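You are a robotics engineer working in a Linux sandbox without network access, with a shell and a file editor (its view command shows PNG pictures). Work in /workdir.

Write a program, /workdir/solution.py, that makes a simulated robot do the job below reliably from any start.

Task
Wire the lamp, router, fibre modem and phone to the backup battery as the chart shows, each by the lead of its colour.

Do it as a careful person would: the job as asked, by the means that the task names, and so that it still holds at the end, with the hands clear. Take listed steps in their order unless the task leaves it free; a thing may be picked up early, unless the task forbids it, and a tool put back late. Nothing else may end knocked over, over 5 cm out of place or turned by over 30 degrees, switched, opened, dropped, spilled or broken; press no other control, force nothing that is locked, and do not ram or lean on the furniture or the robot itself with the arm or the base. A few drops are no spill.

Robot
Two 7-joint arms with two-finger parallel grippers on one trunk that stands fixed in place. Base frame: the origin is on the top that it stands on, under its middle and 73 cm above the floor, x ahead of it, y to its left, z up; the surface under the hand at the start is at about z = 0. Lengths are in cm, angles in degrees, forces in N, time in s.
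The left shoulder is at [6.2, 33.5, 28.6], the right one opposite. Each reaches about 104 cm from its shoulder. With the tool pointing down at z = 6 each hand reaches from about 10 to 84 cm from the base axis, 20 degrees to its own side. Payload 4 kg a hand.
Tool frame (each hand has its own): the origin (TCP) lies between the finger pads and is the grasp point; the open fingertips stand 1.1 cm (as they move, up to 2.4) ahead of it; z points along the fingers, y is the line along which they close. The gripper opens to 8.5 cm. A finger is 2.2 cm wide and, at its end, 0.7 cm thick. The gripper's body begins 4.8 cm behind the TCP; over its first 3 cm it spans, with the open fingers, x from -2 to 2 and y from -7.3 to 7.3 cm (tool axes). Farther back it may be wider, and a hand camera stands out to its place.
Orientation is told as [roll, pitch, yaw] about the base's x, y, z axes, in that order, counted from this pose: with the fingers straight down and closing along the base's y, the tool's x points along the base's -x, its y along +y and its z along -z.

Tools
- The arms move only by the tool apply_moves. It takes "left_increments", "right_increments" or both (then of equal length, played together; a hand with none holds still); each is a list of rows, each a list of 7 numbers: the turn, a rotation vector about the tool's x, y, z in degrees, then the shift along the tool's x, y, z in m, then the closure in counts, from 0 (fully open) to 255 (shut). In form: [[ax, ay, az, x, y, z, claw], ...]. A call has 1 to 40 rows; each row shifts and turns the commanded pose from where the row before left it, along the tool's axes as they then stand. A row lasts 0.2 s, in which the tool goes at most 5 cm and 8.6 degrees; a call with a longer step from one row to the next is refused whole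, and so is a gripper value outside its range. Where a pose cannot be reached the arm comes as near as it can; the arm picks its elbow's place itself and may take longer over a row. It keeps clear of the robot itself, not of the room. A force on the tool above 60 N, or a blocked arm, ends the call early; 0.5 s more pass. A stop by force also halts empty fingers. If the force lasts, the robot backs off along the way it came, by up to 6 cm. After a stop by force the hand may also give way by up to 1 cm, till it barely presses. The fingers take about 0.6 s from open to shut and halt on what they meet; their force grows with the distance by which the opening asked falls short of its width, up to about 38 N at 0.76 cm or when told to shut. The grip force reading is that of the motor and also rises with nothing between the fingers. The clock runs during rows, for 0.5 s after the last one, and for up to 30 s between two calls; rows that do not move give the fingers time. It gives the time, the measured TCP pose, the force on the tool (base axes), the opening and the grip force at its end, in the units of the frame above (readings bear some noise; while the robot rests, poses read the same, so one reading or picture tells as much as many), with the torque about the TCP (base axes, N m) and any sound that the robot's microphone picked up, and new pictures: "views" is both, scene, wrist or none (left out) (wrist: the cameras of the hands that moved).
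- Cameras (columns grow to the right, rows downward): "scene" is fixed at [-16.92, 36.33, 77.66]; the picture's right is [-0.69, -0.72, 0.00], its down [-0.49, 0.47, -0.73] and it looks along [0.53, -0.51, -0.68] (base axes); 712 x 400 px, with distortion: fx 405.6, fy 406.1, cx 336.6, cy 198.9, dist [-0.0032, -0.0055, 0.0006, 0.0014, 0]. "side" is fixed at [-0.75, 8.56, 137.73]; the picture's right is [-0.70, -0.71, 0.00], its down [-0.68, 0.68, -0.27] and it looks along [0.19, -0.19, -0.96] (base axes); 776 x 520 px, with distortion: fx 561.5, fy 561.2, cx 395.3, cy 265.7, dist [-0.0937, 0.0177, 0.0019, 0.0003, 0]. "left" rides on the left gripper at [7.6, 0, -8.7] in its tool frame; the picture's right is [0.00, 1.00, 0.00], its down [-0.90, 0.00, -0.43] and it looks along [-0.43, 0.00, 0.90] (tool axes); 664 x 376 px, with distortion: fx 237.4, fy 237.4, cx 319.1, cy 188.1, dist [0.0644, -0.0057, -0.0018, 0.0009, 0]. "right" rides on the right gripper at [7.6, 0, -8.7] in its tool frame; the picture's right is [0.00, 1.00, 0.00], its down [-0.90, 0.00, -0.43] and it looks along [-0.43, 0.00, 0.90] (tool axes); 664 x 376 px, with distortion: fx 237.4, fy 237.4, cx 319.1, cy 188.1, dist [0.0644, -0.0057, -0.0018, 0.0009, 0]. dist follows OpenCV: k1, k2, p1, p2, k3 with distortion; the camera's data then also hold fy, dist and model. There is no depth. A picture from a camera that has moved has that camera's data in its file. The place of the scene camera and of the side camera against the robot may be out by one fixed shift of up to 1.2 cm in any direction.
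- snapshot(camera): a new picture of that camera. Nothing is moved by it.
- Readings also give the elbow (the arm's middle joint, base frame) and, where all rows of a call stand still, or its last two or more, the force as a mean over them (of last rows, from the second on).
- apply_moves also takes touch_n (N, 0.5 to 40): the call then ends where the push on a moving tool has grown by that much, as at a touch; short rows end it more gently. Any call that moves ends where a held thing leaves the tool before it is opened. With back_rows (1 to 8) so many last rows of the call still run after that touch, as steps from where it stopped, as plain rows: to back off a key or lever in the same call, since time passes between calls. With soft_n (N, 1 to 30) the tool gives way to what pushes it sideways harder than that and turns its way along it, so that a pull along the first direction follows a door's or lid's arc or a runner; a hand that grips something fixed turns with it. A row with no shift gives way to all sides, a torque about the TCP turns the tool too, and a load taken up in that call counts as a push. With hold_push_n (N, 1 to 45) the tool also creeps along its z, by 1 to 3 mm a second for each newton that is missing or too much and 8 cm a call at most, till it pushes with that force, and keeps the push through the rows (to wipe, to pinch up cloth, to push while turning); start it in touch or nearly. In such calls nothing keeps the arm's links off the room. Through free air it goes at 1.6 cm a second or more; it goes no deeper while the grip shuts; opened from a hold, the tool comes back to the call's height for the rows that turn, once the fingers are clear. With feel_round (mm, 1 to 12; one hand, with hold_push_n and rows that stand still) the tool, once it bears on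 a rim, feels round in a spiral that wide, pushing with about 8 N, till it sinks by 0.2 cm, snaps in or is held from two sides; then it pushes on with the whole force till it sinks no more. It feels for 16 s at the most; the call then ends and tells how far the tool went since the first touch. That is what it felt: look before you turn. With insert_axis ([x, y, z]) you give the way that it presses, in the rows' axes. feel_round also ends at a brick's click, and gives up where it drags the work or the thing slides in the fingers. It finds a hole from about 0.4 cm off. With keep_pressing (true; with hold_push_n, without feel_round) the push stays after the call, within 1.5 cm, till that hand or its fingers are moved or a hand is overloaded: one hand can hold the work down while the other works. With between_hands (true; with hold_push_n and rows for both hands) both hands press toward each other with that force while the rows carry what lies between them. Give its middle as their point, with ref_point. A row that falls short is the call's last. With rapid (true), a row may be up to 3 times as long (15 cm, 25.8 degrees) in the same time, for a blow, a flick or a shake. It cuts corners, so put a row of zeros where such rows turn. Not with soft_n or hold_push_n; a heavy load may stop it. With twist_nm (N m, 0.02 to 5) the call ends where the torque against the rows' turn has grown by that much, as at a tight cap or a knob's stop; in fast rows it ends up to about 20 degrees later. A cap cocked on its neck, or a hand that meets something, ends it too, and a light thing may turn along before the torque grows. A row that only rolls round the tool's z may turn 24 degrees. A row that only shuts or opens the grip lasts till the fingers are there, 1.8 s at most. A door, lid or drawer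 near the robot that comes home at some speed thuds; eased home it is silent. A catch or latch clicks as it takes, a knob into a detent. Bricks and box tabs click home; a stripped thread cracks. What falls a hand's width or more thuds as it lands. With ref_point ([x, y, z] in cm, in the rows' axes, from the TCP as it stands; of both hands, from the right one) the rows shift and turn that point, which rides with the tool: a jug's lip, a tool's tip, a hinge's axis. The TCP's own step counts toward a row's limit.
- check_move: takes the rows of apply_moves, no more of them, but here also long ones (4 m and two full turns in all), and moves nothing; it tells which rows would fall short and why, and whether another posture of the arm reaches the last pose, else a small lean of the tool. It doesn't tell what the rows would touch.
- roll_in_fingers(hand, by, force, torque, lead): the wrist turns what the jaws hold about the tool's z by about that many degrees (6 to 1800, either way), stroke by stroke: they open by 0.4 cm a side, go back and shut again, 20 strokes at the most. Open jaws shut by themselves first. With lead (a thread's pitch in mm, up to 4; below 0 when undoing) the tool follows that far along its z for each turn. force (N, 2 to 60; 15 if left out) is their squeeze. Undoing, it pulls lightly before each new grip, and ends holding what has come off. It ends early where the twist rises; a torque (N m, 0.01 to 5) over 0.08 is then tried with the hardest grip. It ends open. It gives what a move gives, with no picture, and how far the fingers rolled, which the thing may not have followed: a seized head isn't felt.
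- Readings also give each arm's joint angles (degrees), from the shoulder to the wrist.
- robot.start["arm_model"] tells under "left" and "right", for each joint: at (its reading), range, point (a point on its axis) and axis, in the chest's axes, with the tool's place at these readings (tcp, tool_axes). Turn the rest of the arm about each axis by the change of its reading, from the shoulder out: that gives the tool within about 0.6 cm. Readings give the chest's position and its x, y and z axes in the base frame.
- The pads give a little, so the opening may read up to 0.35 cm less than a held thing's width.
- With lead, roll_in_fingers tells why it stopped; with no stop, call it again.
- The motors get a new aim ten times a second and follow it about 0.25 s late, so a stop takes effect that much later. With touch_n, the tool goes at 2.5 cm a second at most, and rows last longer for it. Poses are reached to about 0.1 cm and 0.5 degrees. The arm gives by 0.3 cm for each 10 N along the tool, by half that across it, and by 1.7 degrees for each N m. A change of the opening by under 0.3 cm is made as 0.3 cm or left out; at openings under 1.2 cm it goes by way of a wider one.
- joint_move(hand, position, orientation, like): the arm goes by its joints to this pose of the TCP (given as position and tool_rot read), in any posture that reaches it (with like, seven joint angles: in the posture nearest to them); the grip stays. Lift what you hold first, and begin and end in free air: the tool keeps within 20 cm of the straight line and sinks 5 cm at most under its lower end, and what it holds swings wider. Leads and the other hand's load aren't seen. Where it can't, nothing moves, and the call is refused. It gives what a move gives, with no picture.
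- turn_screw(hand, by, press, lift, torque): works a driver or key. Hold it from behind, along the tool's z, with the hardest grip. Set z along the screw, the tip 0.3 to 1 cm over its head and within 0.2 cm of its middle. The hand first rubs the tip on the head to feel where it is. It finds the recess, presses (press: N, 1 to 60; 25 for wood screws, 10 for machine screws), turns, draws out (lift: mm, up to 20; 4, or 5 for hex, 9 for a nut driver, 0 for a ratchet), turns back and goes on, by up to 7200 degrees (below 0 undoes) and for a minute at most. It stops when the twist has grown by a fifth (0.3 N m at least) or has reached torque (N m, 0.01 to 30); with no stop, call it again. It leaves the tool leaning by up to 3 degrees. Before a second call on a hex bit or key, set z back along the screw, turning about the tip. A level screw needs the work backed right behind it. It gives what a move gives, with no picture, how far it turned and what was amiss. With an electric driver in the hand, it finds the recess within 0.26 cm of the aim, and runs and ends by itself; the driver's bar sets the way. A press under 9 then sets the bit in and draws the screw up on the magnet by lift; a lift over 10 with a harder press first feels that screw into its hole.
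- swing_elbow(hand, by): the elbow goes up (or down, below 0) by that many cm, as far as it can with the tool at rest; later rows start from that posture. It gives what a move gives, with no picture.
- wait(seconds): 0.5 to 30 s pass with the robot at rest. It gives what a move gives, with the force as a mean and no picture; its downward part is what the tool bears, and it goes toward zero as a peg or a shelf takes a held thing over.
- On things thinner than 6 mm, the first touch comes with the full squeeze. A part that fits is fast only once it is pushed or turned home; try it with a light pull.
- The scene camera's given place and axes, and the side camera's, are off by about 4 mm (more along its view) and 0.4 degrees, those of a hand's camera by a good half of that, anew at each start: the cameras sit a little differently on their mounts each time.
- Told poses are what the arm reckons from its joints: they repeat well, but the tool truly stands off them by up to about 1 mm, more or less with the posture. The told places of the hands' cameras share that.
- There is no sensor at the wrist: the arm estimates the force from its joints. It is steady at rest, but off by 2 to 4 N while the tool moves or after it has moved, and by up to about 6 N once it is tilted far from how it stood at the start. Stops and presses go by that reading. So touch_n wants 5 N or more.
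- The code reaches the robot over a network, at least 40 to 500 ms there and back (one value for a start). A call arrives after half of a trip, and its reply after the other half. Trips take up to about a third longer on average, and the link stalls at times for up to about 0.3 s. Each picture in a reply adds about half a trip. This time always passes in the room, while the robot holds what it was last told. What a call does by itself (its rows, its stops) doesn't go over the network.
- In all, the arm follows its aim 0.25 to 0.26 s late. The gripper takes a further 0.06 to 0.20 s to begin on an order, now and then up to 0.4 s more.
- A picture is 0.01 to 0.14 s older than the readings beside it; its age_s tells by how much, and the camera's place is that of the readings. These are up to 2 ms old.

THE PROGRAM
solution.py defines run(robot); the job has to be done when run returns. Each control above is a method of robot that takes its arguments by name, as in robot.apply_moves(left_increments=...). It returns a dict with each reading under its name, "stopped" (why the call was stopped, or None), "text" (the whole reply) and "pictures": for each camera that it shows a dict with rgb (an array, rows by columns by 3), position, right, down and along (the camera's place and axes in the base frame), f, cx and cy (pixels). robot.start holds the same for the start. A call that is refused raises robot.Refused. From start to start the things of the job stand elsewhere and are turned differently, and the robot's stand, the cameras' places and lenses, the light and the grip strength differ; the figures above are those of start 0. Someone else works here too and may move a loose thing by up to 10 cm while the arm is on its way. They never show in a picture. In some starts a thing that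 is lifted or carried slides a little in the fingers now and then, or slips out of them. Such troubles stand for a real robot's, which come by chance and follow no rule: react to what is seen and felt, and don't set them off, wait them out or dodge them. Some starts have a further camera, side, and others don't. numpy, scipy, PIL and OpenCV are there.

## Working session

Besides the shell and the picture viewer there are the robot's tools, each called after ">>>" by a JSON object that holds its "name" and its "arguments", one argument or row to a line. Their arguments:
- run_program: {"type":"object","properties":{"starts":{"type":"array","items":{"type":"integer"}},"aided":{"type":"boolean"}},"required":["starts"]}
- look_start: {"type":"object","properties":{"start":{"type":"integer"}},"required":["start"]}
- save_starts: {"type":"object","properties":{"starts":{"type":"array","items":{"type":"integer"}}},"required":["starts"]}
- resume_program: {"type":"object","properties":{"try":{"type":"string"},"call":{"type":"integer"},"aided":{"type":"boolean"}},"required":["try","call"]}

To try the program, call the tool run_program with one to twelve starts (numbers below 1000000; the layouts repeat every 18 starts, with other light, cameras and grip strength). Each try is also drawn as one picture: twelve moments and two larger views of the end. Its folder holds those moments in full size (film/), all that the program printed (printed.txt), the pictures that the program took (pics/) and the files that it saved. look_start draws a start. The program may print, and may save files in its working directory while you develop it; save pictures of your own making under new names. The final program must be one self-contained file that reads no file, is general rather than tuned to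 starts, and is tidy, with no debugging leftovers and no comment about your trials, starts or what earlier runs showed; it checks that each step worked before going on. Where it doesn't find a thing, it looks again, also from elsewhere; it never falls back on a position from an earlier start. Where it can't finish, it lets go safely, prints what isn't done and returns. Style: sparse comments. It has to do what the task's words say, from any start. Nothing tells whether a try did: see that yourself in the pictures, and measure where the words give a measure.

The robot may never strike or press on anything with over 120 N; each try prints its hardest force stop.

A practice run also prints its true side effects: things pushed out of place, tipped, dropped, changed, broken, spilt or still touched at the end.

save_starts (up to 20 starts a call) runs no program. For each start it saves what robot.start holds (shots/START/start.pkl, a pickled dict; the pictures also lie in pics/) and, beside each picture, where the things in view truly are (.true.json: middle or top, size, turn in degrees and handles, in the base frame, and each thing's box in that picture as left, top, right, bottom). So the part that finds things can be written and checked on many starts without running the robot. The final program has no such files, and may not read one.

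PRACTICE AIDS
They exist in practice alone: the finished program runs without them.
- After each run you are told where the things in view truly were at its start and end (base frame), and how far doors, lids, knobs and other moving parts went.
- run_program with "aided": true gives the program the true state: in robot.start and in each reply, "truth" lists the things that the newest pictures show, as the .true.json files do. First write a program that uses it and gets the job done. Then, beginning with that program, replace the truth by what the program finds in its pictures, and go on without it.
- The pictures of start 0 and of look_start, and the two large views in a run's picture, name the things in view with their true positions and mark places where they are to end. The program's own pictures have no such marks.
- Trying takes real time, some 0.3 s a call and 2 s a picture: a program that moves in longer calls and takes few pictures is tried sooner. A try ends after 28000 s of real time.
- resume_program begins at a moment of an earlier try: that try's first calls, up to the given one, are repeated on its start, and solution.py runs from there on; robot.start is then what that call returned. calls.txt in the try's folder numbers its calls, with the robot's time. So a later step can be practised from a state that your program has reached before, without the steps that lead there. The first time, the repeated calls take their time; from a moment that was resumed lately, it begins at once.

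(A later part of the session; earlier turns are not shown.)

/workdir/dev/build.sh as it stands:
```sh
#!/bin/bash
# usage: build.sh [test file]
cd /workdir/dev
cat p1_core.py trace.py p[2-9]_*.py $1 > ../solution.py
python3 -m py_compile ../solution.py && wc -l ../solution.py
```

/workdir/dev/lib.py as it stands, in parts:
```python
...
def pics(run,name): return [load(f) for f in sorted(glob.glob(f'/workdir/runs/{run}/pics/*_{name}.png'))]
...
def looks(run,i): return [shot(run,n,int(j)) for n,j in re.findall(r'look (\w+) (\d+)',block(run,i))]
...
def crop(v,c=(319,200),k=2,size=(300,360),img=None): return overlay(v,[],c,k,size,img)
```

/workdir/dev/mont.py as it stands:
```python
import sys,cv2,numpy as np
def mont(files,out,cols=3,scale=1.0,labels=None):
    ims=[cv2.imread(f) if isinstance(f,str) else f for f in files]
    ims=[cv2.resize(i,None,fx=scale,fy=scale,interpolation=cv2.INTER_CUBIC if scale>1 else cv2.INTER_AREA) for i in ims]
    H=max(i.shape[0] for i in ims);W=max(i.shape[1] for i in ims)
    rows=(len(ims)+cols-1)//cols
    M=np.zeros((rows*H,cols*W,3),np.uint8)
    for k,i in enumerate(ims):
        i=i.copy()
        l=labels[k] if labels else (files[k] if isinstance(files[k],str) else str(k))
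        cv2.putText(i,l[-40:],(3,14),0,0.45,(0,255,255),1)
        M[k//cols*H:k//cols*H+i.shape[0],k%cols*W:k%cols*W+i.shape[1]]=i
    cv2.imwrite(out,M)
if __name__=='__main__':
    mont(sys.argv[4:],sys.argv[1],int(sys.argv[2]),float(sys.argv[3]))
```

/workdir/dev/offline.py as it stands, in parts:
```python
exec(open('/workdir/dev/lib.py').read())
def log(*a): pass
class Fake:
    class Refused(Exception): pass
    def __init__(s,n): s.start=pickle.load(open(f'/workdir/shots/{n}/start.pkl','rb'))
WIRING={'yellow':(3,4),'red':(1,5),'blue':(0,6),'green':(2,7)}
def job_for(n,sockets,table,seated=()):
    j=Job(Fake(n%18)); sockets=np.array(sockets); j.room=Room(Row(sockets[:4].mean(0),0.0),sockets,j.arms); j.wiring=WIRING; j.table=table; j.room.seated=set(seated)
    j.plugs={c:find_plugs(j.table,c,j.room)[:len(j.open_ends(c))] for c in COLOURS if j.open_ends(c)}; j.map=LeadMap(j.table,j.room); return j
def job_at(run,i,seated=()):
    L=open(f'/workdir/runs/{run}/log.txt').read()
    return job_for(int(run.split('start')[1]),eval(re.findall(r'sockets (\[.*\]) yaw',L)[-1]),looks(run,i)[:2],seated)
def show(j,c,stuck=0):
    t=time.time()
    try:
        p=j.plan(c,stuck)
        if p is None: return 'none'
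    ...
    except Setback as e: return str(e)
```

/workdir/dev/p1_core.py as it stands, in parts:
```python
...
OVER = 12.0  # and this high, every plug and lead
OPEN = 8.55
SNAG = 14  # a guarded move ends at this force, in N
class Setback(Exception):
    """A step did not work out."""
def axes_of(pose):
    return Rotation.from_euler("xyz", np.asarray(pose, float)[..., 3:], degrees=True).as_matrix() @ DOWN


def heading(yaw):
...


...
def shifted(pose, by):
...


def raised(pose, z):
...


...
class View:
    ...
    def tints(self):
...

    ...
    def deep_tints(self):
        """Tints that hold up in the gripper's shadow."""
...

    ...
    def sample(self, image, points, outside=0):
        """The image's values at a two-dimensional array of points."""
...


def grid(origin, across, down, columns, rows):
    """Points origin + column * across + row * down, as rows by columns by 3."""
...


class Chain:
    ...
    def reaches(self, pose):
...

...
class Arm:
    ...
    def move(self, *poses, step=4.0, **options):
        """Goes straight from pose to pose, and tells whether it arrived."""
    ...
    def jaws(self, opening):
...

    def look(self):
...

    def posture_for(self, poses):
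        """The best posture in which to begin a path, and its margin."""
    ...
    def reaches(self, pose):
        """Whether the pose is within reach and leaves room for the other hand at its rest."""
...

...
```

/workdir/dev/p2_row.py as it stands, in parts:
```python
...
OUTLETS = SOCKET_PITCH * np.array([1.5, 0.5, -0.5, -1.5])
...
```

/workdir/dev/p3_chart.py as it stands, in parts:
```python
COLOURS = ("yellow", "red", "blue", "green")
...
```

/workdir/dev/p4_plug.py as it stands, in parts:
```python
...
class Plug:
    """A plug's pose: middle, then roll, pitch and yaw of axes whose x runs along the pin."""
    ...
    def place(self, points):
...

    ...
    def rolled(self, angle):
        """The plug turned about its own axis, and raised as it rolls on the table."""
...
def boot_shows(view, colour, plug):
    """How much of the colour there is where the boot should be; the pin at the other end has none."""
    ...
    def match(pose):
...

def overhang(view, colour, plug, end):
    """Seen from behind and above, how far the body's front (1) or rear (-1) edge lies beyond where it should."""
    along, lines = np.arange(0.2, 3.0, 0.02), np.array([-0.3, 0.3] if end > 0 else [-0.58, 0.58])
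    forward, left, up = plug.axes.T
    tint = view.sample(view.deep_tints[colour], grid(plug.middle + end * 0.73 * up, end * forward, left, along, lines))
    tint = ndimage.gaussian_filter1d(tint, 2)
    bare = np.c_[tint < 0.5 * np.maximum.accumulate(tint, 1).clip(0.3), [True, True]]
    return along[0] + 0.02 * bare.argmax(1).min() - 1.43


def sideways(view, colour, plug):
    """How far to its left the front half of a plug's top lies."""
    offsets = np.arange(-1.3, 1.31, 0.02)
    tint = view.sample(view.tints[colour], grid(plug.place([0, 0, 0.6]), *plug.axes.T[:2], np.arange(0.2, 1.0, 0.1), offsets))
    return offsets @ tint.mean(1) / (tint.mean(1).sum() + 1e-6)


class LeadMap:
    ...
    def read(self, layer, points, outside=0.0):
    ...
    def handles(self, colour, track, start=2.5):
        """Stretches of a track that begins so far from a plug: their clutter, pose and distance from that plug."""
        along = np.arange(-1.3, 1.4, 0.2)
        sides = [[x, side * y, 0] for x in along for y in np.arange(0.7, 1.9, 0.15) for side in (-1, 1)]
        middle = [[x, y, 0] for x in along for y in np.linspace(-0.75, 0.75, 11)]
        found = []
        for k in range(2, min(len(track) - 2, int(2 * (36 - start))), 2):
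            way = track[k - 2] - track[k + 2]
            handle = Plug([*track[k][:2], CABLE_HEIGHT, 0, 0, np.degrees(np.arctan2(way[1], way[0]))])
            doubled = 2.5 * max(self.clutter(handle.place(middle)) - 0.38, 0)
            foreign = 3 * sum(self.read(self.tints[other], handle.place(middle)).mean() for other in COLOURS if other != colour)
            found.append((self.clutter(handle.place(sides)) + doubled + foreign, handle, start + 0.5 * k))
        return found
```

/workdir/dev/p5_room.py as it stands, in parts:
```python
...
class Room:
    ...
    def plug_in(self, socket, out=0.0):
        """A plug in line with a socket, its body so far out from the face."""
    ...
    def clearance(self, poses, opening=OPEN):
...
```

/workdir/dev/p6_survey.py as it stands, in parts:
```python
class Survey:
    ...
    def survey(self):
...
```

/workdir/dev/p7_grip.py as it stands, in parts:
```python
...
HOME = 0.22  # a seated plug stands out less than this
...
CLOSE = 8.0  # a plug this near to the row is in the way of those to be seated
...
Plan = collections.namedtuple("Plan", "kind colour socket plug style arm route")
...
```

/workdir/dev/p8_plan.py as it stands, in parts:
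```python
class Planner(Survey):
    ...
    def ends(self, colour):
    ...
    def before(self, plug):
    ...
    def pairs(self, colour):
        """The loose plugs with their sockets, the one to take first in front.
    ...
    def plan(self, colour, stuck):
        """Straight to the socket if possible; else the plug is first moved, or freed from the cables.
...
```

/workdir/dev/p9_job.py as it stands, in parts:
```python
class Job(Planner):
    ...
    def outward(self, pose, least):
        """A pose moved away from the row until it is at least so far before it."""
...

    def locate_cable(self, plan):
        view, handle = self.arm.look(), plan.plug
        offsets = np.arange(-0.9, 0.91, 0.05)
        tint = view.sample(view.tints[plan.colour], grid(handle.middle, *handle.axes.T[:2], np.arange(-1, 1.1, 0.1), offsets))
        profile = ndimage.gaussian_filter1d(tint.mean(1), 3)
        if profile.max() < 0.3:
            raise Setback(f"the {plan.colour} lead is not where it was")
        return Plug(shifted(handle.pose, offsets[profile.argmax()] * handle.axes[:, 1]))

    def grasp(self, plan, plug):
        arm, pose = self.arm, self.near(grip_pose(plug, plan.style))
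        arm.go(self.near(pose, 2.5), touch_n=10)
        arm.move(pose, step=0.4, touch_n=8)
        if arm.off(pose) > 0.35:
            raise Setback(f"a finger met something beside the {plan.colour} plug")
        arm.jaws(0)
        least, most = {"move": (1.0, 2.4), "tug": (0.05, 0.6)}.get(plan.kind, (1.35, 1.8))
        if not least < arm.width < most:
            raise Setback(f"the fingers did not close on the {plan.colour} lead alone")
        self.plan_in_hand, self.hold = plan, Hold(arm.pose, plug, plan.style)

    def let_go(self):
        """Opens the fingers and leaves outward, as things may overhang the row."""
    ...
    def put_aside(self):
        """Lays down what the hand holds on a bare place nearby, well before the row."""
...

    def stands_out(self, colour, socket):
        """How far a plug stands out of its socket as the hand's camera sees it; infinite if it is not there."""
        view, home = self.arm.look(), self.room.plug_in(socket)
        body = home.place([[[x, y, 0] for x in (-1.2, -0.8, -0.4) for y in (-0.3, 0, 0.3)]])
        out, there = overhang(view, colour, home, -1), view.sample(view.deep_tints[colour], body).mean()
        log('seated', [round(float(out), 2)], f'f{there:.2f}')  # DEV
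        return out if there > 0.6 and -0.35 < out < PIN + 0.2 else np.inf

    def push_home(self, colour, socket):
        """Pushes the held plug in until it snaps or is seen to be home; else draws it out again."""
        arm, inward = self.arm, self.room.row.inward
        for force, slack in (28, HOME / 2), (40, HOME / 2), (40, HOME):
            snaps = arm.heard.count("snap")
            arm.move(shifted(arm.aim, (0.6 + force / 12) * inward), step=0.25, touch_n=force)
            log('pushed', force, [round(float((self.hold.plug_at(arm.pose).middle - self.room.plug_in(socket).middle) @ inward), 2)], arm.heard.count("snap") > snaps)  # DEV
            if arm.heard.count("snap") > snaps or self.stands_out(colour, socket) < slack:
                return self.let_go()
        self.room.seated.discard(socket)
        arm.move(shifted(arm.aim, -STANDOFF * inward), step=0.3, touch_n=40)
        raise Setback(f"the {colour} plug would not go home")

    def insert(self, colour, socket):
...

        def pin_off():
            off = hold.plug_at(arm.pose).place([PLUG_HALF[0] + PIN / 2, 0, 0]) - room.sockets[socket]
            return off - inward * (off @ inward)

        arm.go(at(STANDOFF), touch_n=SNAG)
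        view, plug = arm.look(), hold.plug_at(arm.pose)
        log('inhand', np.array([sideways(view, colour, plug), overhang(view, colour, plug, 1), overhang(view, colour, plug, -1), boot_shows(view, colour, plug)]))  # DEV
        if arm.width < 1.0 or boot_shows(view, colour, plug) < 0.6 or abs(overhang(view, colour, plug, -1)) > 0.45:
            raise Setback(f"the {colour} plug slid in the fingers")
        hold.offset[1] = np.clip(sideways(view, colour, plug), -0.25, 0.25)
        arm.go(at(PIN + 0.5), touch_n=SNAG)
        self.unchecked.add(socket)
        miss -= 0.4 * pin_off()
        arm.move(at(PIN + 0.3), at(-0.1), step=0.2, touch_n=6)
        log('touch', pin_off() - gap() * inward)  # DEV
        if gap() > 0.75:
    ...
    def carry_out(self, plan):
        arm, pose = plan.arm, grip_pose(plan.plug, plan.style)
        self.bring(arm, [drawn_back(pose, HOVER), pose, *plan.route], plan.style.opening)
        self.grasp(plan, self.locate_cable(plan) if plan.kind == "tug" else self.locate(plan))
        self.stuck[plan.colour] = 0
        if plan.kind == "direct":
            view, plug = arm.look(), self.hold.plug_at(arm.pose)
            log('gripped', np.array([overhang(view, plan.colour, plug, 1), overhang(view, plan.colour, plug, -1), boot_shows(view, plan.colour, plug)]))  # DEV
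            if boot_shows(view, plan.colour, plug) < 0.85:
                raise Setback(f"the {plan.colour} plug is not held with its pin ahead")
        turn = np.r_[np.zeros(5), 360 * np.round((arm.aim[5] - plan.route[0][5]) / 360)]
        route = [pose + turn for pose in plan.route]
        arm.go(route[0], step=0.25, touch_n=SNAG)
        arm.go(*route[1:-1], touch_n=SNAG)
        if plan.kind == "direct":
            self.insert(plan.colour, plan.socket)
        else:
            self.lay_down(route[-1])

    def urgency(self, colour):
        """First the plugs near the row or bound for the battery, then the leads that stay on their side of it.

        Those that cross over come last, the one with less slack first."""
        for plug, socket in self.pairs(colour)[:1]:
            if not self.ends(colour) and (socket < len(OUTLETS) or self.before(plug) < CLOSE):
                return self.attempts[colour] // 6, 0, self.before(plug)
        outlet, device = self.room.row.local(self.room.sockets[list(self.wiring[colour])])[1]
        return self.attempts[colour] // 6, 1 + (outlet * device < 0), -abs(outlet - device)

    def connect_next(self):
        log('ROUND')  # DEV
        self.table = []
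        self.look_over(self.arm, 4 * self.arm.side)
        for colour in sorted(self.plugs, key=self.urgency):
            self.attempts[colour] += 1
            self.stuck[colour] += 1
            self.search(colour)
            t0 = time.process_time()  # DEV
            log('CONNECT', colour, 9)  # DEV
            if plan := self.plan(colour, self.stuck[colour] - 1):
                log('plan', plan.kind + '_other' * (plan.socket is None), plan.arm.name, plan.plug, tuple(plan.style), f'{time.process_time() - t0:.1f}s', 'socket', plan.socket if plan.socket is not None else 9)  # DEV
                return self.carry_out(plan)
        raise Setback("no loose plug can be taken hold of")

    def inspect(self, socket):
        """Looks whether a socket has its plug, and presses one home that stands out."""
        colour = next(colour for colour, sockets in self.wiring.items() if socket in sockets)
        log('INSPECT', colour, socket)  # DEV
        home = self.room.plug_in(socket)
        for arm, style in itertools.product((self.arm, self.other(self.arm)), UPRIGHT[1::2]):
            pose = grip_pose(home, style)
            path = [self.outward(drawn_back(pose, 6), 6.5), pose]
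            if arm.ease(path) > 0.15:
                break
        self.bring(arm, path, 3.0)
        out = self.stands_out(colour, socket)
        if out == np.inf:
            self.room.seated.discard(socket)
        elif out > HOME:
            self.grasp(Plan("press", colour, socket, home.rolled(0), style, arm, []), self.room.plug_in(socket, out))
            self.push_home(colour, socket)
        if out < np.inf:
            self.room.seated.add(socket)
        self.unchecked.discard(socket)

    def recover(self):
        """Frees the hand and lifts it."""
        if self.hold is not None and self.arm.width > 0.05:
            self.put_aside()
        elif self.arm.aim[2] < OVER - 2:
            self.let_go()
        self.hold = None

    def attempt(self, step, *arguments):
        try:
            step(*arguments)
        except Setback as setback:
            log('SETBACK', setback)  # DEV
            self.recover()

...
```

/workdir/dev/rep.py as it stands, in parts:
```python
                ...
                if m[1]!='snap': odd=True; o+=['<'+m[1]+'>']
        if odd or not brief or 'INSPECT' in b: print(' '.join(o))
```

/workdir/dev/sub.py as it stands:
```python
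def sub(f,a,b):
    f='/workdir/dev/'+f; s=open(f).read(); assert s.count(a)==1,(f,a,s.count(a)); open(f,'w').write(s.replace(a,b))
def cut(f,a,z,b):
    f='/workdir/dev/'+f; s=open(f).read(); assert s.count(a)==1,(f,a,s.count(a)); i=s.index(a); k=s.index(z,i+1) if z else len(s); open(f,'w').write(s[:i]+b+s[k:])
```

```bash
cd /workdir; python3 - <<'E'
exec(open('/workdir/dev/offline.py').read())
a=Arm(Fake(0),'left')
for pose in ([28,10,18,-30,0,90],[28,10,18,0,-30,-90],[28,8,20,0,-40,-90],[28,8,20,0,-55,-90],[22,6,20,0,-50,-70],[30,10,16,0,-60,-90]):
    print(pose,a.posture_for([np.array(pose,float)])[1], axes_of(pose)[:,2])
E
python3 - <<'E'
from PIL import Image
im=Image.open('/workdir/runs/013_start0/film.png'); print(im.size); im.crop((0,im.size[1]-380,1280,im.size[1])).save('/workdir/view/m.png')
E
```

```text
[28, 10, 18, -30, 0, 90] 1.0 [ 0.5  -0.   -0.87]
[28, 10, 18, 0, -30, -90] 1.0 [ 0.   -0.5  -0.87]
[28, 8, 20, 0, -40, -90] 1.0 [ 0.   -0.64 -0.77]
[28, 8, 20, 0, -55, -90] -1.0 [ 0.   -0.82 -0.57]
[22, 6, 20, 0, -50, -70] -1.0 [ 0.26 -0.72 -0.64]
[30, 10, 16, 0, -60, -90] -1.0 [ 0.   -0.87 -0.5 ]
(1280, 1000)
```

View /workdir/view/m.png

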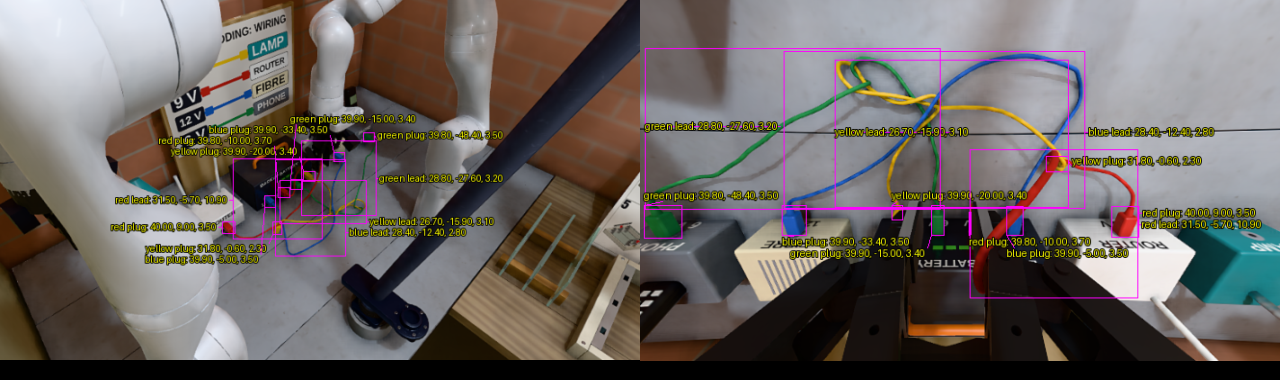

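```bash
cd /workdir; python3 dev/resume.py 012_start0 25 013567 >/dev/null; cat >> dev/t_resume.py <<'E'
def _work(self):
    self.wiring = self.survey()
    arm = self.right
    mid = np.array([28, -13, 15, 0, 0, 0.])
    arm.move(mid, touch_n=20); arm.jaws(OPEN); arm.look()
    for side in 1, -1:
        arm.move(mid + [0, 16 * side, 0, 0, 0, 0], touch_n=14); arm.look()
        arm.move(arm.aim + [0, 0, 8, 0, 0, 0], touch_n=14); arm.look()
        arm.move(mid, touch_n=20)
    arm.move(raised(mid, 30), touch_n=14); arm.look()
Job.work = _work
Arm.park = Job.recover = lambda self: None
E
bash dev/build.sh t_resume.py
```

```text
1572 ../solution.py
```

>>> {"name": "resume_program", "arguments": {
  "try": "012_start0",
  "call": 539
}}

```text
start 0: the program ran to its end; ended at 1226 s after 15 calls; force stops 1, the hardest at 73 N; side effects: none; picture: runs/014_start0/film.png
truly, at the start (base frame, cm): yellow lead middle [24.5, -41.9, 0.4]; yellow plug middle [30.6, -25.7, 0.8], turned -118.0 degrees; yellow plug middle [34.7, -29.6, 0.8], turned -106.0 degrees; red lead middle [29.3, 6.4, 0.3]; red plug middle [27.3, -10.1, 0.8], turned 94.0 degrees; red plug middle [32.5, -10.0, 0.8], turned 84.0 degrees; blue lead middle [35.7, 12.7, 0.3]; blue plug middle [31.0, -2.9, 0.8], turned -147.0 degrees; blue plug middle [36.1, -3.9, 0.8], turned 68.0 degrees; green lead middle [24.2, -33.9, 0.3]; green plug middle [14.6, -20.1, 0.8], turned 146.0 degrees; green plug middle [19.3, -18.0, 0.8], turned 171.0 degrees
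truly, at the end (base frame, cm): yellow lead middle [26.4, -15.8, 1.9]; yellow plug middle [31.1, 0.2, 1.3], turned 148.0 degrees; yellow plug middle [39.9, -20.0, 3.4], turned -19.0 degrees; red lead middle [27.8, -6.6, 3.4]; red plug middle [39.8, -9.9, 3.6], turned 35.0 degrees; red plug middle [40.0, 9.0, 3.5], turned 138.0 degrees; blue lead middle [28.3, -12.5, 2.2]; blue plug middle [39.9, -33.4, 3.5], turned 125.0 degrees; blue plug middle [39.9, -5.0, 3.5], turned 110.0 degrees; green lead middle [28.8, -27.6, 3.0]; green plug middle [39.9, -15.0, 3.4], turned -5.0 degrees; green plug middle [39.8, -48.4, 3.5], turned -6.0 degrees
Not done: the yellow lead is not plugged into its device; the green lead is not plugged into the battery
```

```bash
cd /workdir; cut -c1-130 runs/014_start0/log.txt | grep -v look | tail -9 | sed -E 's/q\[.*//'; python3 - <<'E'
exec(open('/workdir/dev/lib.py').read())
vs=pics('014_start0','right'); mont([np.ascontiguousarray(v['rgb'][...,::-1]) for v in vs[-6:]],'/workdir/view/m.png',3,0.62,[str(i) for i in range(6)])
E
```

```text
   t1179 r play [28.00 -13.00 15.00|0 0 0] err [0.04 0.09 0.56|0.9 -0.5 0.1] F [2.2 -0.5 -0.7] w2.77 
   t1181 r play [28.00 -13.00 15.00|0 0 0] err [0.07 0.07 0.57|0.6 -0.8 0.1] F [2.7 0.3 -0.6] w8.51 
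   t1188 r play [28.00 3.00 15.00|0 0 0] err [0.01 0.14 0.74|0.6 -0.8 0.1] F [0.4 -1.2 -0.7] w8.51 
   t1192 r play [28.01 3.14 23.74|1 -1 0] err [0.03 -0.08 0.03|0.1 -0.1 -0.1] F [0.1 1.7 -0.9] w8.51 
   t1200 r play [28.00 -13.00 15.00|0 0 0] err [0.02 -0.04 0.05|0.0 -0.1 0.1] F [0.6 0.8 -0.1] w8.51 
   t1207 r play [28.00 -29.00 15.00|0 0 0] err [0.01 -0.02 -0.02|0.1 -0.1 0.0] F [0.8 1.2 -1.5] w8.51 
   t1211 r play [28.00 -29.00 23.00|0 0 0] err [0.04 -0.02 0.06|0.0 -0.2 0.0] F [0.7 -0.4 -2.1] w8.51 
   t1219 r play [28.00 -13.00 15.00|0 0 0] err [0.03 -0.04 0.02|0.0 -0.1 0.1] F [0.5 0.0 0.9] w8.51 
   t1226 r play [28.00 -13.00 30.00|0 0 0] err [0.02 -0.06 0.03|0.0 -0.2 0.0] F [-0.2 1.7 -1.3] w8.51 
```

View /workdir/view/m.png

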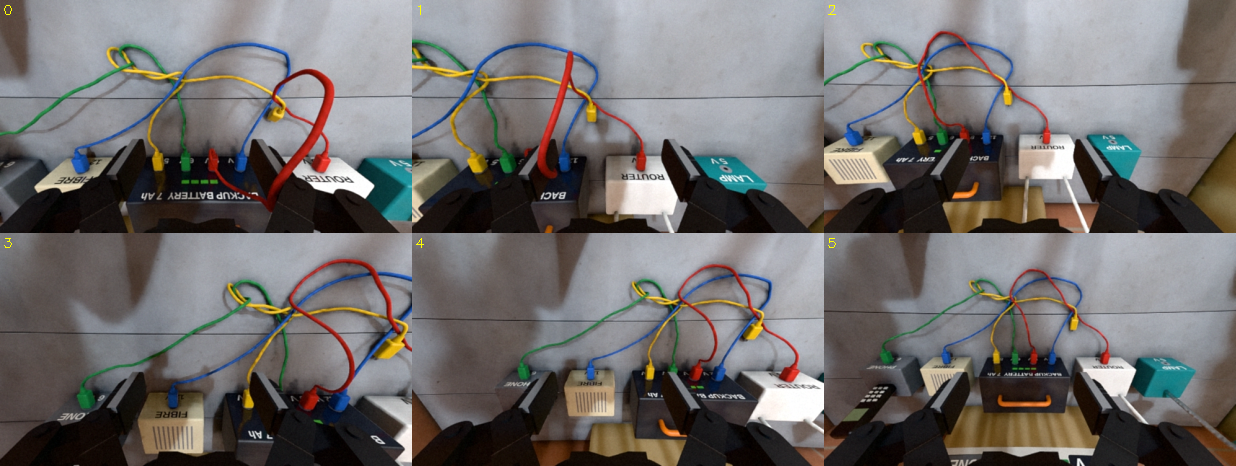

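```bash
cd /workdir; python3 - <<'E'
exec(open('/workdir/dev/sub.py').read())
cut('p4_plug.py','def overhang(','def sideways(','''def foreign(view, colour, points):
    """How much of the other leads' colours shows at points."""
    return np.max([view.sample(view.deep_tints[other], points) for other in COLOURS if other != colour], 0)


def overhang(view, colour, plug, end):
    """Seen from behind and above, how far the body's front (1) or rear (-1) edge lies beyond where it should.

    Not a number where other leads hide the edge."""
    along, lines = np.arange(0.2, 3.0, 0.02), np.array([-0.3, 0.3] if end > 0 else [-0.58, 0.58])
    forward, left, up = plug.axes.T
    points = grid(plug.middle + end * 0.73 * up, end * forward, left, along, lines)
    tint = ndimage.gaussian_filter1d(view.sample(view.deep_tints[colour], points), 2)
    bare = tint < 0.5 * np.maximum.accumulate(tint, 1).clip(0.3)
    bare[:, -1] = True
    edges = [edge for edge, cover in zip(bare.argmax(1), foreign(view, colour, points)) if cover[edge:edge + 8].max() < 0.3]
    return along[min(edges)] - 1.43 if edges else np.nan


def pin_ahead(view, colour, plug):
    """Whether a held plug shows no boot in front, and one behind unless another lead hides it."""
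    return not overhang(view, colour, plug, 1) > 0.8 and sum(boot_shows(view, any_colour, plug) for any_colour in COLOURS) > 0.75


''')
sub('p4_plug.py','''            foreign = 3 * sum(''','''            shared = 3 * sum(''')
sub('p4_plug.py','doubled + foreign, handle','doubled + shared, handle')
sub('p9_job.py','            if boot_shows(view, plan.colour, plug) < 0.85:','            if not pin_ahead(view, plan.colour, plug):')
sub('p9_job.py','if arm.width < 1.0 or boot_shows(view, colour, plug) < 0.6 or','if arm.width < 1.0 or not pin_ahead(view, colour, plug) or')
cut('p9_job.py','    def stands_out(','    def push_home(','''    def stands_out(self, colour, socket):
        """How far a plug stands out of its socket: infinite if it is not there, not a number if that can't be seen."""
        view, home = self.arm.look(), self.room.plug_in(socket)
        body = home.place([[[x, y, 0] for x in (-1.2, -0.8, -0.4) for y in (-0.5, 0, 0.5)]])
        own, hidden_part = view.sample(view.deep_tints[colour], body).mean(), foreign(view, colour, body).mean()
        out = overhang(view, colour, home, -1)
        log('seated', [round(float(out), 2)], f'f{own:.2f}')  # DEV
        if own < 0.6 * (1 - hidden_part):
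            return np.inf
        return min(out, 0.8) if out > -0.35 else np.nan

''')
sub('p9_job.py','''        if out == np.inf:
            self.room.seated.discard(socket)
        elif out > HOME:
            self.grasp(Plan("press", colour, socket, home.rolled(0), style, arm, []), self.room.plug_in(socket, out))
            self.push_home(colour, socket)
        if out < np.inf:
            self.room.seated.add(socket)
        self.unchecked.discard(socket)''','''        if out == np.inf:
            self.room.seated.discard(socket)
        else:
            if out > HOME:
                self.grasp(Plan("press", colour, socket, home.rolled(0), style, arm, []), self.room.plug_in(socket, out))
                self.push_home(colour, socket)
            self.room.seated.add(socket)
        self.unchecked.discard(socket)''')
cut('p9_job.py','    def locate_cable(','    def grasp(','''    def locate_cable(self, plan):
        view, handle = self.arm.look(), plan.plug
        offsets = np.arange(-2.0, 2.01, 0.05)
        tint = view.sample(view.tints[plan.colour], grid(handle.middle, *handle.axes.T[:2], np.arange(-1, 1.1, 0.1), offsets))
        profile = ndimage.gaussian_filter1d(tint.mean(1), 3)
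        best = np.argmax(profile * (1 - 0.3 * np.abs(offsets)))
        if profile[best] < 0.3:
            raise Setback(f"the {plan.colour} lead is not where it was")
        return Plug(shifted(handle.pose, offsets[best] * handle.axes[:, 1]))

''')
cut('p9_job.py','    def urgency(self, colour):','    def connect_next(','''    def urgency(self, colour):
        """Plugs near the row or bound for the battery come first, then the leads with the least slack.

        So no lead is caught by a finished one when it has to be pulled tight."""
        for plug, socket in self.pairs(colour)[:1]:
            if not self.ends(colour) and (socket < len(OUTLETS) or self.before(plug) < CLOSE):
                return self.attempts[colour] // 8, 0, self.before(plug)
        return self.attempts[colour] // 8, 1, -np.linalg.norm(np.subtract(*self.room.sockets[list(self.wiring[colour])]))

''')
cut('p9_job.py','    def recover(self):','    def attempt(','''    def shake_off(self):
        """Sheds a cable that has caught on a finger, by swinging the open hand to either side."""
        arm = self.arm
        middle = self.outward(np.r_[arm.aim[:2], 15, 0, 0, arm.aim[5]], 13)
        arm.move(middle, touch_n=2 * SNAG)
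        arm.jaws(OPEN)
        for reach in 14, -14:
            aside = self.outward(shifted(middle, reach * heading(middle[5] + 90)), 9)
            if arm.reaches(aside) and self.room.clearance([aside, raised(aside, 22)]) > 0.5:
                arm.move(aside, raised(aside, 22), touch_n=SNAG)
                arm.move(middle, touch_n=2 * SNAG)

    def recover(self):
        """Frees the hand and lifts it."""
        if self.hold is not None and self.arm.width > 0.05:
            self.put_aside()
        elif self.arm.aim[2] < OVER - 5 or self.hold is not None:
            self.let_go()
        elif self.arm.stopped and self.wiring:
            log('SETBACK shake off')  # DEV
            self.shake_off()

''')
sub('rep.py',"if m:=re.match(r'CONNECT (\\w)',l): o+=[m[1]]","if m:=re.match(r'CONNECT (\\w)',l): o+=[m[1].upper()]")
sub('rep.py',"        if odd or not brief or 'INSPECT' in b: print(' '.join(o))","""        if brief: o=[x for x in o if not re.match(r'(g|ih|T|FELT|P28:.*\\*|I\\d|S-?\\.[01]\\d$)',x)]
        o=[re.sub(r'stopped in row \\d+ \\(.*passed its limit at (\\d+).*',r'LIMIT \\1',x) for x in o]
        if brief and not odd: print(o[1] if len(o)>1 else '',*[x for x in o if re.match(r'[PS]-?[\\d.]',x)],end=' ')
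        else: print('\\n'*brief+' '.join(o))
    print()""")
E
bash dev/build.sh; python3 dev/rep.py 012 3 -b; cat > /tmp/t2.py <<'E'
exec(open('/workdir/dev/offline.py').read())
# overhang on covered views
for run,i,k,s,c in [('012_start0',23,-1,2,'green'),('012_start0',23,-2,2,'green'),('012_start0',21,-1,7,'green')]:
    j=job_at(run,i); v=looks(run,i)[k]; j.arm.look=lambda: v; print(j.stands_out(c,s))
E
python3 /tmp/t2.py
```

```text
1573 ../solution.py
== start 3 L 3 [] t 852 All four leads are plugged in.
Y3 B0 G7 G2 R5 R1 
6 Y4 direct L (37,-13,64) l11^ !! SNAG row 6

7 Y4 tug L (29,-9,11) l0
Y4 P28:-.34 S.53 P40:.05* S.27 S.25 P28:-.23 P40:-.18 
9 B6 direct R (28,-1,-124) l11^ !! a finger met something beside the blue plug

10 B6 direct R (28,-1,236) l11^ z0.91 p14 !! SNAG row 14
B6 S-.21 
0.14999999999999925
0.16999999999999926
0.02999999999999936
```

>>> {"name": "run_program", "arguments": {
  "starts": [0,13,19,23,26,28,29,30,32,33,34,35]
}}

```text
start 0: the program ran to its end; ended at 913 s after 429 calls; force stops 0; side effects: none; picture: runs/015_start0/film.png
truly, at the start (base frame, cm): yellow lead middle [24.5, -41.9, 0.4]; yellow plug middle [30.6, -25.7, 0.8], turned -118.0 degrees; yellow plug middle [34.7, -29.6, 0.8], turned -106.0 degrees; red lead middle [29.3, 6.4, 0.3]; red plug middle [27.3, -10.1, 0.8], turned 94.0 degrees; red plug middle [32.5, -10.0, 0.8], turned 84.0 degrees; blue lead middle [35.7, 12.7, 0.3]; blue plug middle [31.0, -2.9, 0.8], turned -147.0 degrees; blue plug middle [36.1, -3.9, 0.8], turned 68.0 degrees; green lead middle [24.2, -33.9, 0.3]; green plug middle [14.6, -20.1, 0.8], turned 146.0 degrees; green plug middle [19.3, -18.0, 0.8], turned 171.0 degrees
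truly, at the end (base frame, cm): yellow lead middle [30.1, 1.3, 1.4]; yellow plug middle [40.0, 24.5, 3.5], turned -55.0 degrees; yellow plug middle [39.9, -20.1, 3.4], turned 22.0 degrees; red lead middle [24.5, 0.3, 1.1]; red plug middle [40.0, -10.0, 3.5], turned 158.0 degrees; red plug middle [39.8, 9.0, 3.5], turned 142.0 degrees; blue lead middle [33.5, -10.1, 2.7]; blue plug middle [40.0, -33.4, 3.5], turned 90.0 degrees; blue plug middle [39.9, -4.9, 3.5], turned 93.0 degrees; green lead middle [36.1, -26.9, 2.4]; green plug middle [40.0, -15.0, 3.5], turned -90.0 degrees; green plug middle [39.9, -48.5, 3.4], turned 90.0 degrees
All four leads are plugged in.

start 13: the program ran to its end; ended at 1315 s after 623 calls; force stops 0; side effects: none; picture: runs/015_start13/film.png
truly, at the start (base frame, cm): yellow lead middle [33.8, -28.1, 0.4]; yellow plug middle [32.8, -11.5, 0.8], turned 165.0 degrees; yellow plug middle [37.9, -12.0, 0.8], turned 89.0 degrees; red lead middle [14.8, 10.1, 0.3]; red plug middle [20.0, -5.8, 0.8], turned 119.0 degrees; red plug middle [24.6, -3.4, 0.8], turned 116.0 degrees; blue lead middle [25.8, 23.4, 0.3]; blue plug middle [32.5, 8.1, 0.8], turned 145.0 degrees; blue plug middle [36.8, 10.9, 0.8], turned 140.0 degrees; green lead middle [30.0, -31.6, 0.4]; green plug middle [21.5, -16.8, 0.8], turned 137.0 degrees; green plug middle [25.1, -16.3, 0.8], turned -118.0 degrees
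truly, at the end (base frame, cm): yellow lead middle [34.1, 2.5, 2.6]; yellow plug middle [39.9, 29.4, 3.5], turned 51.0 degrees; yellow plug middle [39.9, -15.0, 3.4], turned 63.0 degrees; red lead middle [33.3, -6.6, 2.3]; red plug middle [40.0, -5.0, 3.5], turned -169.0 degrees; red plug middle [39.9, 13.9, 3.5], turned 91.0 degrees; blue lead middle [32.8, -15.9, 2.5]; blue plug middle [40.0, -28.5, 3.5], turned -117.0 degrees; blue plug middle [39.9, -0.1, 3.5], turned 150.0 degrees; green lead middle [34.3, -24.1, 2.3]; green plug middle [40.0, -43.4, 3.5], turned 88.0 degrees; green plug middle [39.9, -10.0, 3.5], turned -121.0 degrees
All four leads are plugged in.

start 19: the program ran to its end; ended at 835 s after 409 calls; force stops 0; side effects: none; picture: runs/015_start19/film.png
truly, at the start (base frame, cm): yellow lead middle [26.5, -38.5, 0.4]; yellow plug middle [31.0, -21.8, 0.8], turned -108.0 degrees; yellow plug middle [35.1, -25.0, 0.8], turned -97.0 degrees; red lead middle [26.9, 13.4, 0.3]; red plug middle [19.1, -1.2, 0.8], turned 132.0 degrees; red plug middle [23.9, -3.1, 0.8], turned 84.0 degrees; blue lead middle [30.6, 27.0, 0.4]; blue plug middle [31.3, 10.5, 0.8], turned -67.0 degrees; blue plug middle [36.4, 11.2, 0.8], turned 106.0 degrees; green lead middle [25.7, -35.3, 0.4]; green plug middle [20.6, -19.6, 0.8], turned 146.0 degrees; green plug middle [25.8, -18.6, 0.8], turned 152.0 degrees
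truly, at the end (base frame, cm): yellow lead middle [31.2, 3.7, 2.1]; yellow plug middle [39.9, 29.4, 3.5], turned -128.0 degrees; yellow plug middle [39.9, -15.0, 3.4], turned -45.0 degrees; red lead middle [24.1, 5.3, 1.2]; red plug middle [40.0, -5.0, 3.5], turned -104.0 degrees; red plug middle [40.0, 14.0, 3.5], turned 164.0 degrees; blue lead middle [29.4, -12.9, 2.0]; blue plug middle [39.9, -28.5, 3.4], turned -159.0 degrees; blue plug middle [40.0, 0.0, 3.5], turned -115.0 degrees; green lead middle [25.9, -26.9, 1.2]; green plug middle [40.0, -10.0, 3.5], turned -60.0 degrees; green plug middle [40.0, -43.5, 3.5], turned -78.0 degrees
All four leads are plugged in.

start 23: the program ran to its end; ended at 1117 s after 502 calls; force stops 0; side effects: none; picture: runs/015_start23/film.png
truly, at the start (base frame, cm): yellow lead middle [31.8, -27.1, 0.4]; yellow plug middle [33.1, -10.6, 0.8], turned -102.0 degrees; yellow plug middle [38.3, -11.6, 0.8], turned -76.0 degrees; red lead middle [25.4, 19.9, 0.5]; red plug middle [19.6, 4.3, 0.8], turned 45.0 degrees; red plug middle [24.7, 3.1, 0.8], turned -100.0 degrees; blue lead middle [26.7, 19.8, 0.3]; blue plug middle [29.1, 2.4, 0.8], turned 102.0 degrees; blue plug middle [34.1, 5.9, 0.8], turned 123.0 degrees; green lead middle [33.2, -25.0, 0.4]; green plug middle [21.5, -13.2, 0.8], turned 154.0 degrees; green plug middle [25.6, -10.0, 0.8], turned 146.0 degrees
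truly, at the end (base frame, cm): yellow lead middle [35.7, 6.6, 2.1]; yellow plug middle [45.0, 29.5, 3.5], turned 35.0 degrees; yellow plug middle [45.0, -15.0, 3.5], turned -5.0 degrees; red lead middle [35.3, 6.3, 1.5]; red plug middle [44.9, -5.0, 3.5], turned -41.0 degrees; red plug middle [45.0, 14.0, 3.5], turned 90.0 degrees; blue lead middle [31.6, -11.3, 1.3]; blue plug middle [45.0, -28.5, 3.5], turned -158.0 degrees; blue plug middle [45.0, 0.0, 3.5], turned -175.0 degrees; green lead middle [39.5, -20.9, 2.3]; green plug middle [45.0, -10.0, 3.5], turned -90.0 degrees; green plug middle [44.8, -43.4, 3.5], turned 64.0 degrees
All four leads are plugged in.

start 26: the program ran to its end; ended at 973 s after 404 calls; force stops 0; side effects: none; picture: runs/015_start26/film.png
truly, at the start (base frame, cm): yellow lead middle [27.2, -35.5, 0.3]; yellow plug middle [31.3, -19.4, 0.8], turned 103.0 degrees; yellow plug middle [36.1, -21.4, 0.8], turned 70.0 degrees; red lead middle [11.0, 13.2, 0.3]; red plug middle [17.3, -2.2, 0.8], turned 123.0 degrees; red plug middle [21.7, 0.4, 0.8], turned 120.0 degrees; blue lead middle [30.4, 11.7, 0.3]; blue plug middle [26.8, -4.6, 0.8], turned 109.0 degrees; blue plug middle [32.0, -4.9, 0.8], turned 104.0 degrees; green lead middle [27.1, -46.8, 0.4]; green plug middle [18.1, -32.9, 0.8], turned -64.0 degrees; green plug middle [22.7, -30.7, 0.8], turned -72.0 degrees
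truly, at the end (base frame, cm): yellow lead middle [28.9, 3.6, 1.4]; yellow plug middle [40.0, 24.5, 3.5], turned 14.0 degrees; yellow plug middle [39.9, -19.9, 3.5], turned 80.0 degrees; red lead middle [24.5, 2.1, 1.2]; red plug middle [40.0, -10.0, 3.5], turned 8.0 degrees; red plug middle [40.0, 9.0, 3.5], turned -174.0 degrees; blue lead middle [25.5, -16.7, 1.3]; blue plug middle [40.0, -33.5, 3.5], turned -163.0 degrees; blue plug middle [40.0, -5.0, 3.5], turned 119.0 degrees; green lead middle [26.1, -31.7, 1.2]; green plug middle [40.0, -15.0, 3.5], turned 169.0 degrees; green plug middle [40.0, -48.5, 3.5], turned -85.0 degrees
All four leads are plugged in.

start 28: the program ran to its end; ended at 742 s after 360 calls; force stops 0; side effects: none; picture: runs/015_start28/film.png
truly, at the start (base frame, cm): yellow lead middle [30.7, -25.9, 0.3]; yellow plug middle [32.5, -9.3, 0.8], turned 69.0 degrees; yellow plug middle [37.5, -10.7, 0.8], turned 82.0 degrees; red lead middle [20.1, 16.0, 0.3]; red plug middle [24.5, -0.1, 0.8], turned 116.0 degrees; red plug middle [29.2, 2.0, 0.8], turned 113.0 degrees; blue lead middle [39.1, 16.3, 0.3]; blue plug middle [34.6, 1.6, 0.8], turned 70.0 degrees; blue plug middle [39.2, -0.8, 0.8], turned 77.0 degrees; green lead middle [19.1, -40.9, 0.3]; green plug middle [24.3, -25.0, 0.8], turned 45.0 degrees; green plug middle [28.9, -27.4, 0.8], turned -116.0 degrees
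truly, at the end (base frame, cm): yellow lead middle [34.1, 5.6, 1.5]; yellow plug middle [45.0, 29.5, 3.5], turned -88.0 degrees; yellow plug middle [45.0, -15.0, 3.5], turned 22.0 degrees; red lead middle [32.9, -1.3, 1.6]; red plug middle [45.0, 14.0, 3.5], turned 156.0 degrees; red plug middle [44.9, -5.0, 3.5], turned -175.0 degrees; blue lead middle [33.3, -8.6, 1.6]; blue plug middle [45.0, -28.5, 3.5], turned -90.0 degrees; blue plug middle [45.0, 0.0, 3.5], turned 119.0 degrees; green lead middle [33.6, -26.7, 1.4]; green plug middle [45.0, -43.5, 3.5], turned -54.0 degrees; green plug middle [45.0, -10.0, 3.5], turned -31.0 degrees
All four leads are plugged in.

start 29: the program ran to its end; ended at 1077 s after 452 calls; force stops 1, the hardest at 76 N; side effects: none; picture: runs/015_start29/film.png
truly, at the start (base frame, cm): yellow lead middle [34.4, -25.0, 0.3]; yellow plug middle [28.8, -8.9, 0.8], turned 109.0 degrees; yellow plug middle [34.0, -9.5, 0.8], turned 77.0 degrees; red lead middle [31.8, 27.2, 0.3]; red plug middle [25.0, 12.0, 0.8], turned 73.0 degrees; red plug middle [30.0, 10.6, 0.8], turned -51.0 degrees; blue lead middle [32.4, 15.4, 0.7]; blue plug middle [35.2, -0.6, 0.8], turned -133.0 degrees; blue plug middle [40.1, 0.9, 0.8], turned 163.0 degrees; green lead middle [27.3, -40.5, 0.3]; green plug middle [26.4, -23.9, 0.8], turned 61.0 degrees; green plug middle [31.6, -24.4, 0.8], turned 55.0 degrees
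truly, at the end (base frame, cm): yellow lead middle [40.0, 5.3, 2.8]; yellow plug middle [44.9, 29.5, 3.5], turned -56.0 degrees; yellow plug middle [44.9, -15.0, 3.4], turned 45.0 degrees; red lead middle [28.9, 4.9, 1.3]; red plug middle [44.9, -5.0, 3.5], turned -173.0 degrees; red plug middle [44.5, 13.7, 3.5], turned 92.0 degrees; blue lead middle [41.5, -3.8, 3.3]; blue plug middle [44.9, -28.3, 3.5], turned -91.0 degrees; blue plug middle [44.9, 0.1, 3.5], turned 169.0 degrees; green lead middle [30.9, -26.9, 1.2]; green plug middle [45.0, -10.0, 3.4], turned 7.0 degrees; green plug middle [45.0, -43.5, 3.5], turned 19.0 degrees
All four leads are plugged in.

start 30: the program ran to its end; ended at 730 s after 373 calls; force stops 0; side effects: none; picture: runs/015_start30/film.png
truly, at the start (base frame, cm): yellow lead middle [30.1, -21.2, 0.3]; yellow plug middle [29.9, -4.1, 0.8], turned 81.0 degrees; yellow plug middle [34.4, -6.7, 0.8], turned 50.0 degrees; red lead middle [21.3, 18.5, 0.3]; red plug middle [21.7, 1.8, 0.8], turned 102.0 degrees; red plug middle [26.8, 2.7, 0.8], turned 99.0 degrees; blue lead middle [32.0, 17.9, 0.3]; blue plug middle [36.4, 1.8, 0.8], turned 137.0 degrees; blue plug middle [41.2, 4.0, 0.8], turned 132.0 degrees; green lead middle [17.5, -39.5, 0.3]; green plug middle [20.5, -23.1, 0.8], turned 47.0 degrees; green plug middle [25.4, -24.8, 0.8], turned 67.0 degrees
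truly, at the end (base frame, cm): yellow lead middle [33.8, 6.9, 1.4]; yellow plug middle [45.0, 29.5, 3.5], turned 52.0 degrees; yellow plug middle [45.0, -15.0, 3.5], turned -73.0 degrees; red lead middle [29.3, 5.9, 1.2]; red plug middle [45.0, -5.0, 3.5], turned -81.0 degrees; red plug middle [45.0, 14.0, 3.5], turned -131.0 degrees; blue lead middle [32.7, -14.1, 1.5]; blue plug middle [45.0, -28.5, 3.5], turned -130.0 degrees; blue plug middle [44.8, 0.0, 3.5], turned -151.0 degrees; green lead middle [30.9, -26.9, 1.2]; green plug middle [45.0, -10.0, 3.5], turned 149.0 degrees; green plug middle [44.9, -43.5, 3.5], turned -83.0 degrees
All four leads are plugged in.

start 32: the program ran to its end; ended at 970 s after 430 calls; force stops 0; side effects: none; picture: runs/015_start32/film.png
truly, at the start (base frame, cm): yellow lead middle [28.4, -43.1, 0.3]; yellow plug middle [27.2, -26.5, 0.8], turned 113.0 degrees; yellow plug middle [32.4, -26.9, 0.8], turned 77.0 degrees; red lead middle [30.6, 3.9, 0.4]; red plug middle [19.5, -8.6, 0.8], turned -118.0 degrees; red plug middle [24.1, -11.4, 0.8], turned -126.0 degrees; blue lead middle [27.2, -0.3, 0.3]; blue plug middle [32.6, -16.1, 0.8], turned 114.0 degrees; blue plug middle [37.2, -13.6, 0.8], turned 98.0 degrees; green lead middle [15.1, -43.8, 0.3]; green plug middle [16.1, -27.1, 0.8], turned 54.0 degrees; green plug middle [21.2, -28.2, 0.8], turned 74.0 degrees
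truly, at the end (base frame, cm): yellow lead middle [29.3, 0.0, 1.8]; yellow plug middle [39.9, 24.4, 3.5], turned -33.0 degrees; yellow plug middle [39.8, -19.9, 3.5], turned 170.0 degrees; red lead middle [27.2, -2.4, 1.5]; red plug middle [40.0, 9.0, 3.5], turned -44.0 degrees; red plug middle [40.0, -10.0, 3.5], turned -169.0 degrees; blue lead middle [27.5, -15.1, 1.7]; blue plug middle [39.9, -33.4, 3.5], turned -108.0 degrees; blue plug middle [39.9, -5.0, 3.5], turned 125.0 degrees; green lead middle [34.3, -32.4, 1.7]; green plug middle [40.0, -15.0, 3.5], turned -92.0 degrees; green plug middle [39.9, -48.5, 3.5], turned 150.0 degrees
All four leads are plugged in.

start 33: the program ran to its end; ended at 630 s after 326 calls; force stops 0; side effects: none; picture: runs/015_start33/film.png
truly, at the start (base frame, cm): yellow lead middle [40.3, -25.8, 0.3]; yellow plug middle [37.0, -9.4, 0.8], turned 120.0 degrees; yellow plug middle [42.2, -9.2, 0.8], turned 85.0 degrees; red lead middle [20.9, 9.9, 0.3]; red plug middle [23.2, -6.7, 0.8], turned 109.0 degrees; red plug middle [28.1, -5.2, 0.8], turned 106.0 degrees; blue lead middle [35.5, 17.4, 0.3]; blue plug middle [28.7, 2.1, 0.8], turned 97.0 degrees; blue plug middle [33.7, 0.8, 0.8], turned 92.0 degrees; green lead middle [20.1, -35.9, 0.3]; green plug middle [20.8, -19.2, 0.8], turned 56.0 degrees; green plug middle [25.9, -20.2, 0.8], turned 75.0 degrees
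truly, at the end (base frame, cm): yellow lead middle [34.5, 5.4, 1.7]; yellow plug middle [45.0, 29.5, 3.5], turned 90.0 degrees; yellow plug middle [44.9, -15.0, 3.5], turned 79.0 degrees; red lead middle [29.2, 5.9, 1.2]; red plug middle [45.0, -5.0, 3.5], turned -104.0 degrees; red plug middle [45.0, 14.0, 3.5], turned 155.0 degrees; blue lead middle [32.7, -9.2, 1.4]; blue plug middle [45.0, -28.5, 3.5], turned -134.0 degrees; blue plug middle [44.8, 0.0, 3.4], turned 175.0 degrees; green lead middle [30.9, -26.8, 1.2]; green plug middle [44.9, -10.0, 3.5], turned 162.0 degrees; green plug middle [45.0, -43.5, 3.5], turned -81.0 degrees
All four leads are plugged in.

start 34: the program ran to its end; ended at 828 s after 348 calls; force stops 0; side effects: none; picture: runs/015_start34/film.png
truly, at the start (base frame, cm): yellow lead middle [39.6, -22.9, 0.3]; yellow plug middle [34.6, -7.0, 0.8], turned 126.0 degrees; yellow plug middle [39.7, -6.2, 0.8], turned 91.0 degrees; red lead middle [20.3, 14.2, 0.3]; red plug middle [21.9, -2.4, 0.8], turned 106.0 degrees; red plug middle [26.9, -1.1, 0.8], turned 103.0 degrees; blue lead middle [37.6, 21.5, 0.3]; blue plug middle [33.3, 5.4, 0.8], turned 106.0 degrees; blue plug middle [38.5, 4.8, 0.8], turned 101.0 degrees; green lead middle [27.9, -25.4, 0.3]; green plug middle [17.1, -12.7, 0.8], turned 98.0 degrees; green plug middle [21.6, -10.0, 0.8], turned 118.0 degrees
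truly, at the end (base frame, cm): yellow lead middle [33.8, 5.7, 1.3]; yellow plug middle [44.9, 29.4, 3.5], turned -9.0 degrees; yellow plug middle [45.0, -15.0, 3.5], turned -5.0 degrees; red lead middle [29.8, 5.1, 1.1]; red plug middle [45.0, -5.0, 3.5], turned 164.0 degrees; red plug middle [45.0, 14.0, 3.5], turned 83.0 degrees; blue lead middle [37.7, -5.7, 1.9]; blue plug middle [45.0, -28.5, 3.5], turned -90.0 degrees; blue plug middle [45.0, 0.0, 3.5], turned 94.0 degrees; green lead middle [40.6, -28.5, 1.2]; green plug middle [45.0, -10.0, 3.5], turned 86.0 degrees; green plug middle [45.0, -43.5, 3.5], turned 29.0 degrees
All four leads are plugged in.

start 35: the program ran to its end; ended at 1286 s after 567 calls; force stops 0; side effects: none; picture: runs/015_start35/film.png
truly, at the start (base frame, cm): yellow lead middle [39.1, -40.8, 0.3]; yellow plug middle [33.5, -26.4, 0.8], turned 143.0 degrees; yellow plug middle [37.9, -23.7, 0.8], turned 110.0 degrees; red lead middle [31.5, 9.3, 0.3]; red plug middle [23.5, -6.3, 0.8], turned 100.0 degrees; red plug middle [29.0, -6.3, 0.8], turned -138.0 degrees; blue lead middle [39.7, 17.5, 0.3]; blue plug middle [34.8, 2.6, 0.8], turned -103.0 degrees; blue plug middle [38.6, -0.1, 0.8], turned 81.0 degrees; green lead middle [24.9, -35.7, 0.3]; green plug middle [19.2, -20.0, 0.8], turned 77.0 degrees; green plug middle [24.3, -19.0, 0.8], turned 97.0 degrees
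truly, at the end (base frame, cm): yellow lead middle [36.3, 8.8, 2.0]; yellow plug middle [45.0, 29.5, 3.5], turned -30.0 degrees; yellow plug middle [44.9, -15.0, 3.4], turned 2.0 degrees; red lead middle [35.9, 8.8, 1.6]; red plug middle [44.9, -4.9, 3.4], turned -152.0 degrees; red plug middle [45.0, 14.0, 3.5], turned -111.0 degrees; blue lead middle [36.3, -7.1, 2.0]; blue plug middle [44.9, -28.4, 3.5], turned -77.0 degrees; blue plug middle [44.9, 0.1, 3.5], turned 174.0 degrees; green lead middle [42.0, -23.8, 3.1]; green plug middle [45.0, -10.0, 3.5], turned 126.0 degrees; green plug middle [45.0, -43.5, 3.5], turned 89.0 degrees
All four leads are plugged in.
```

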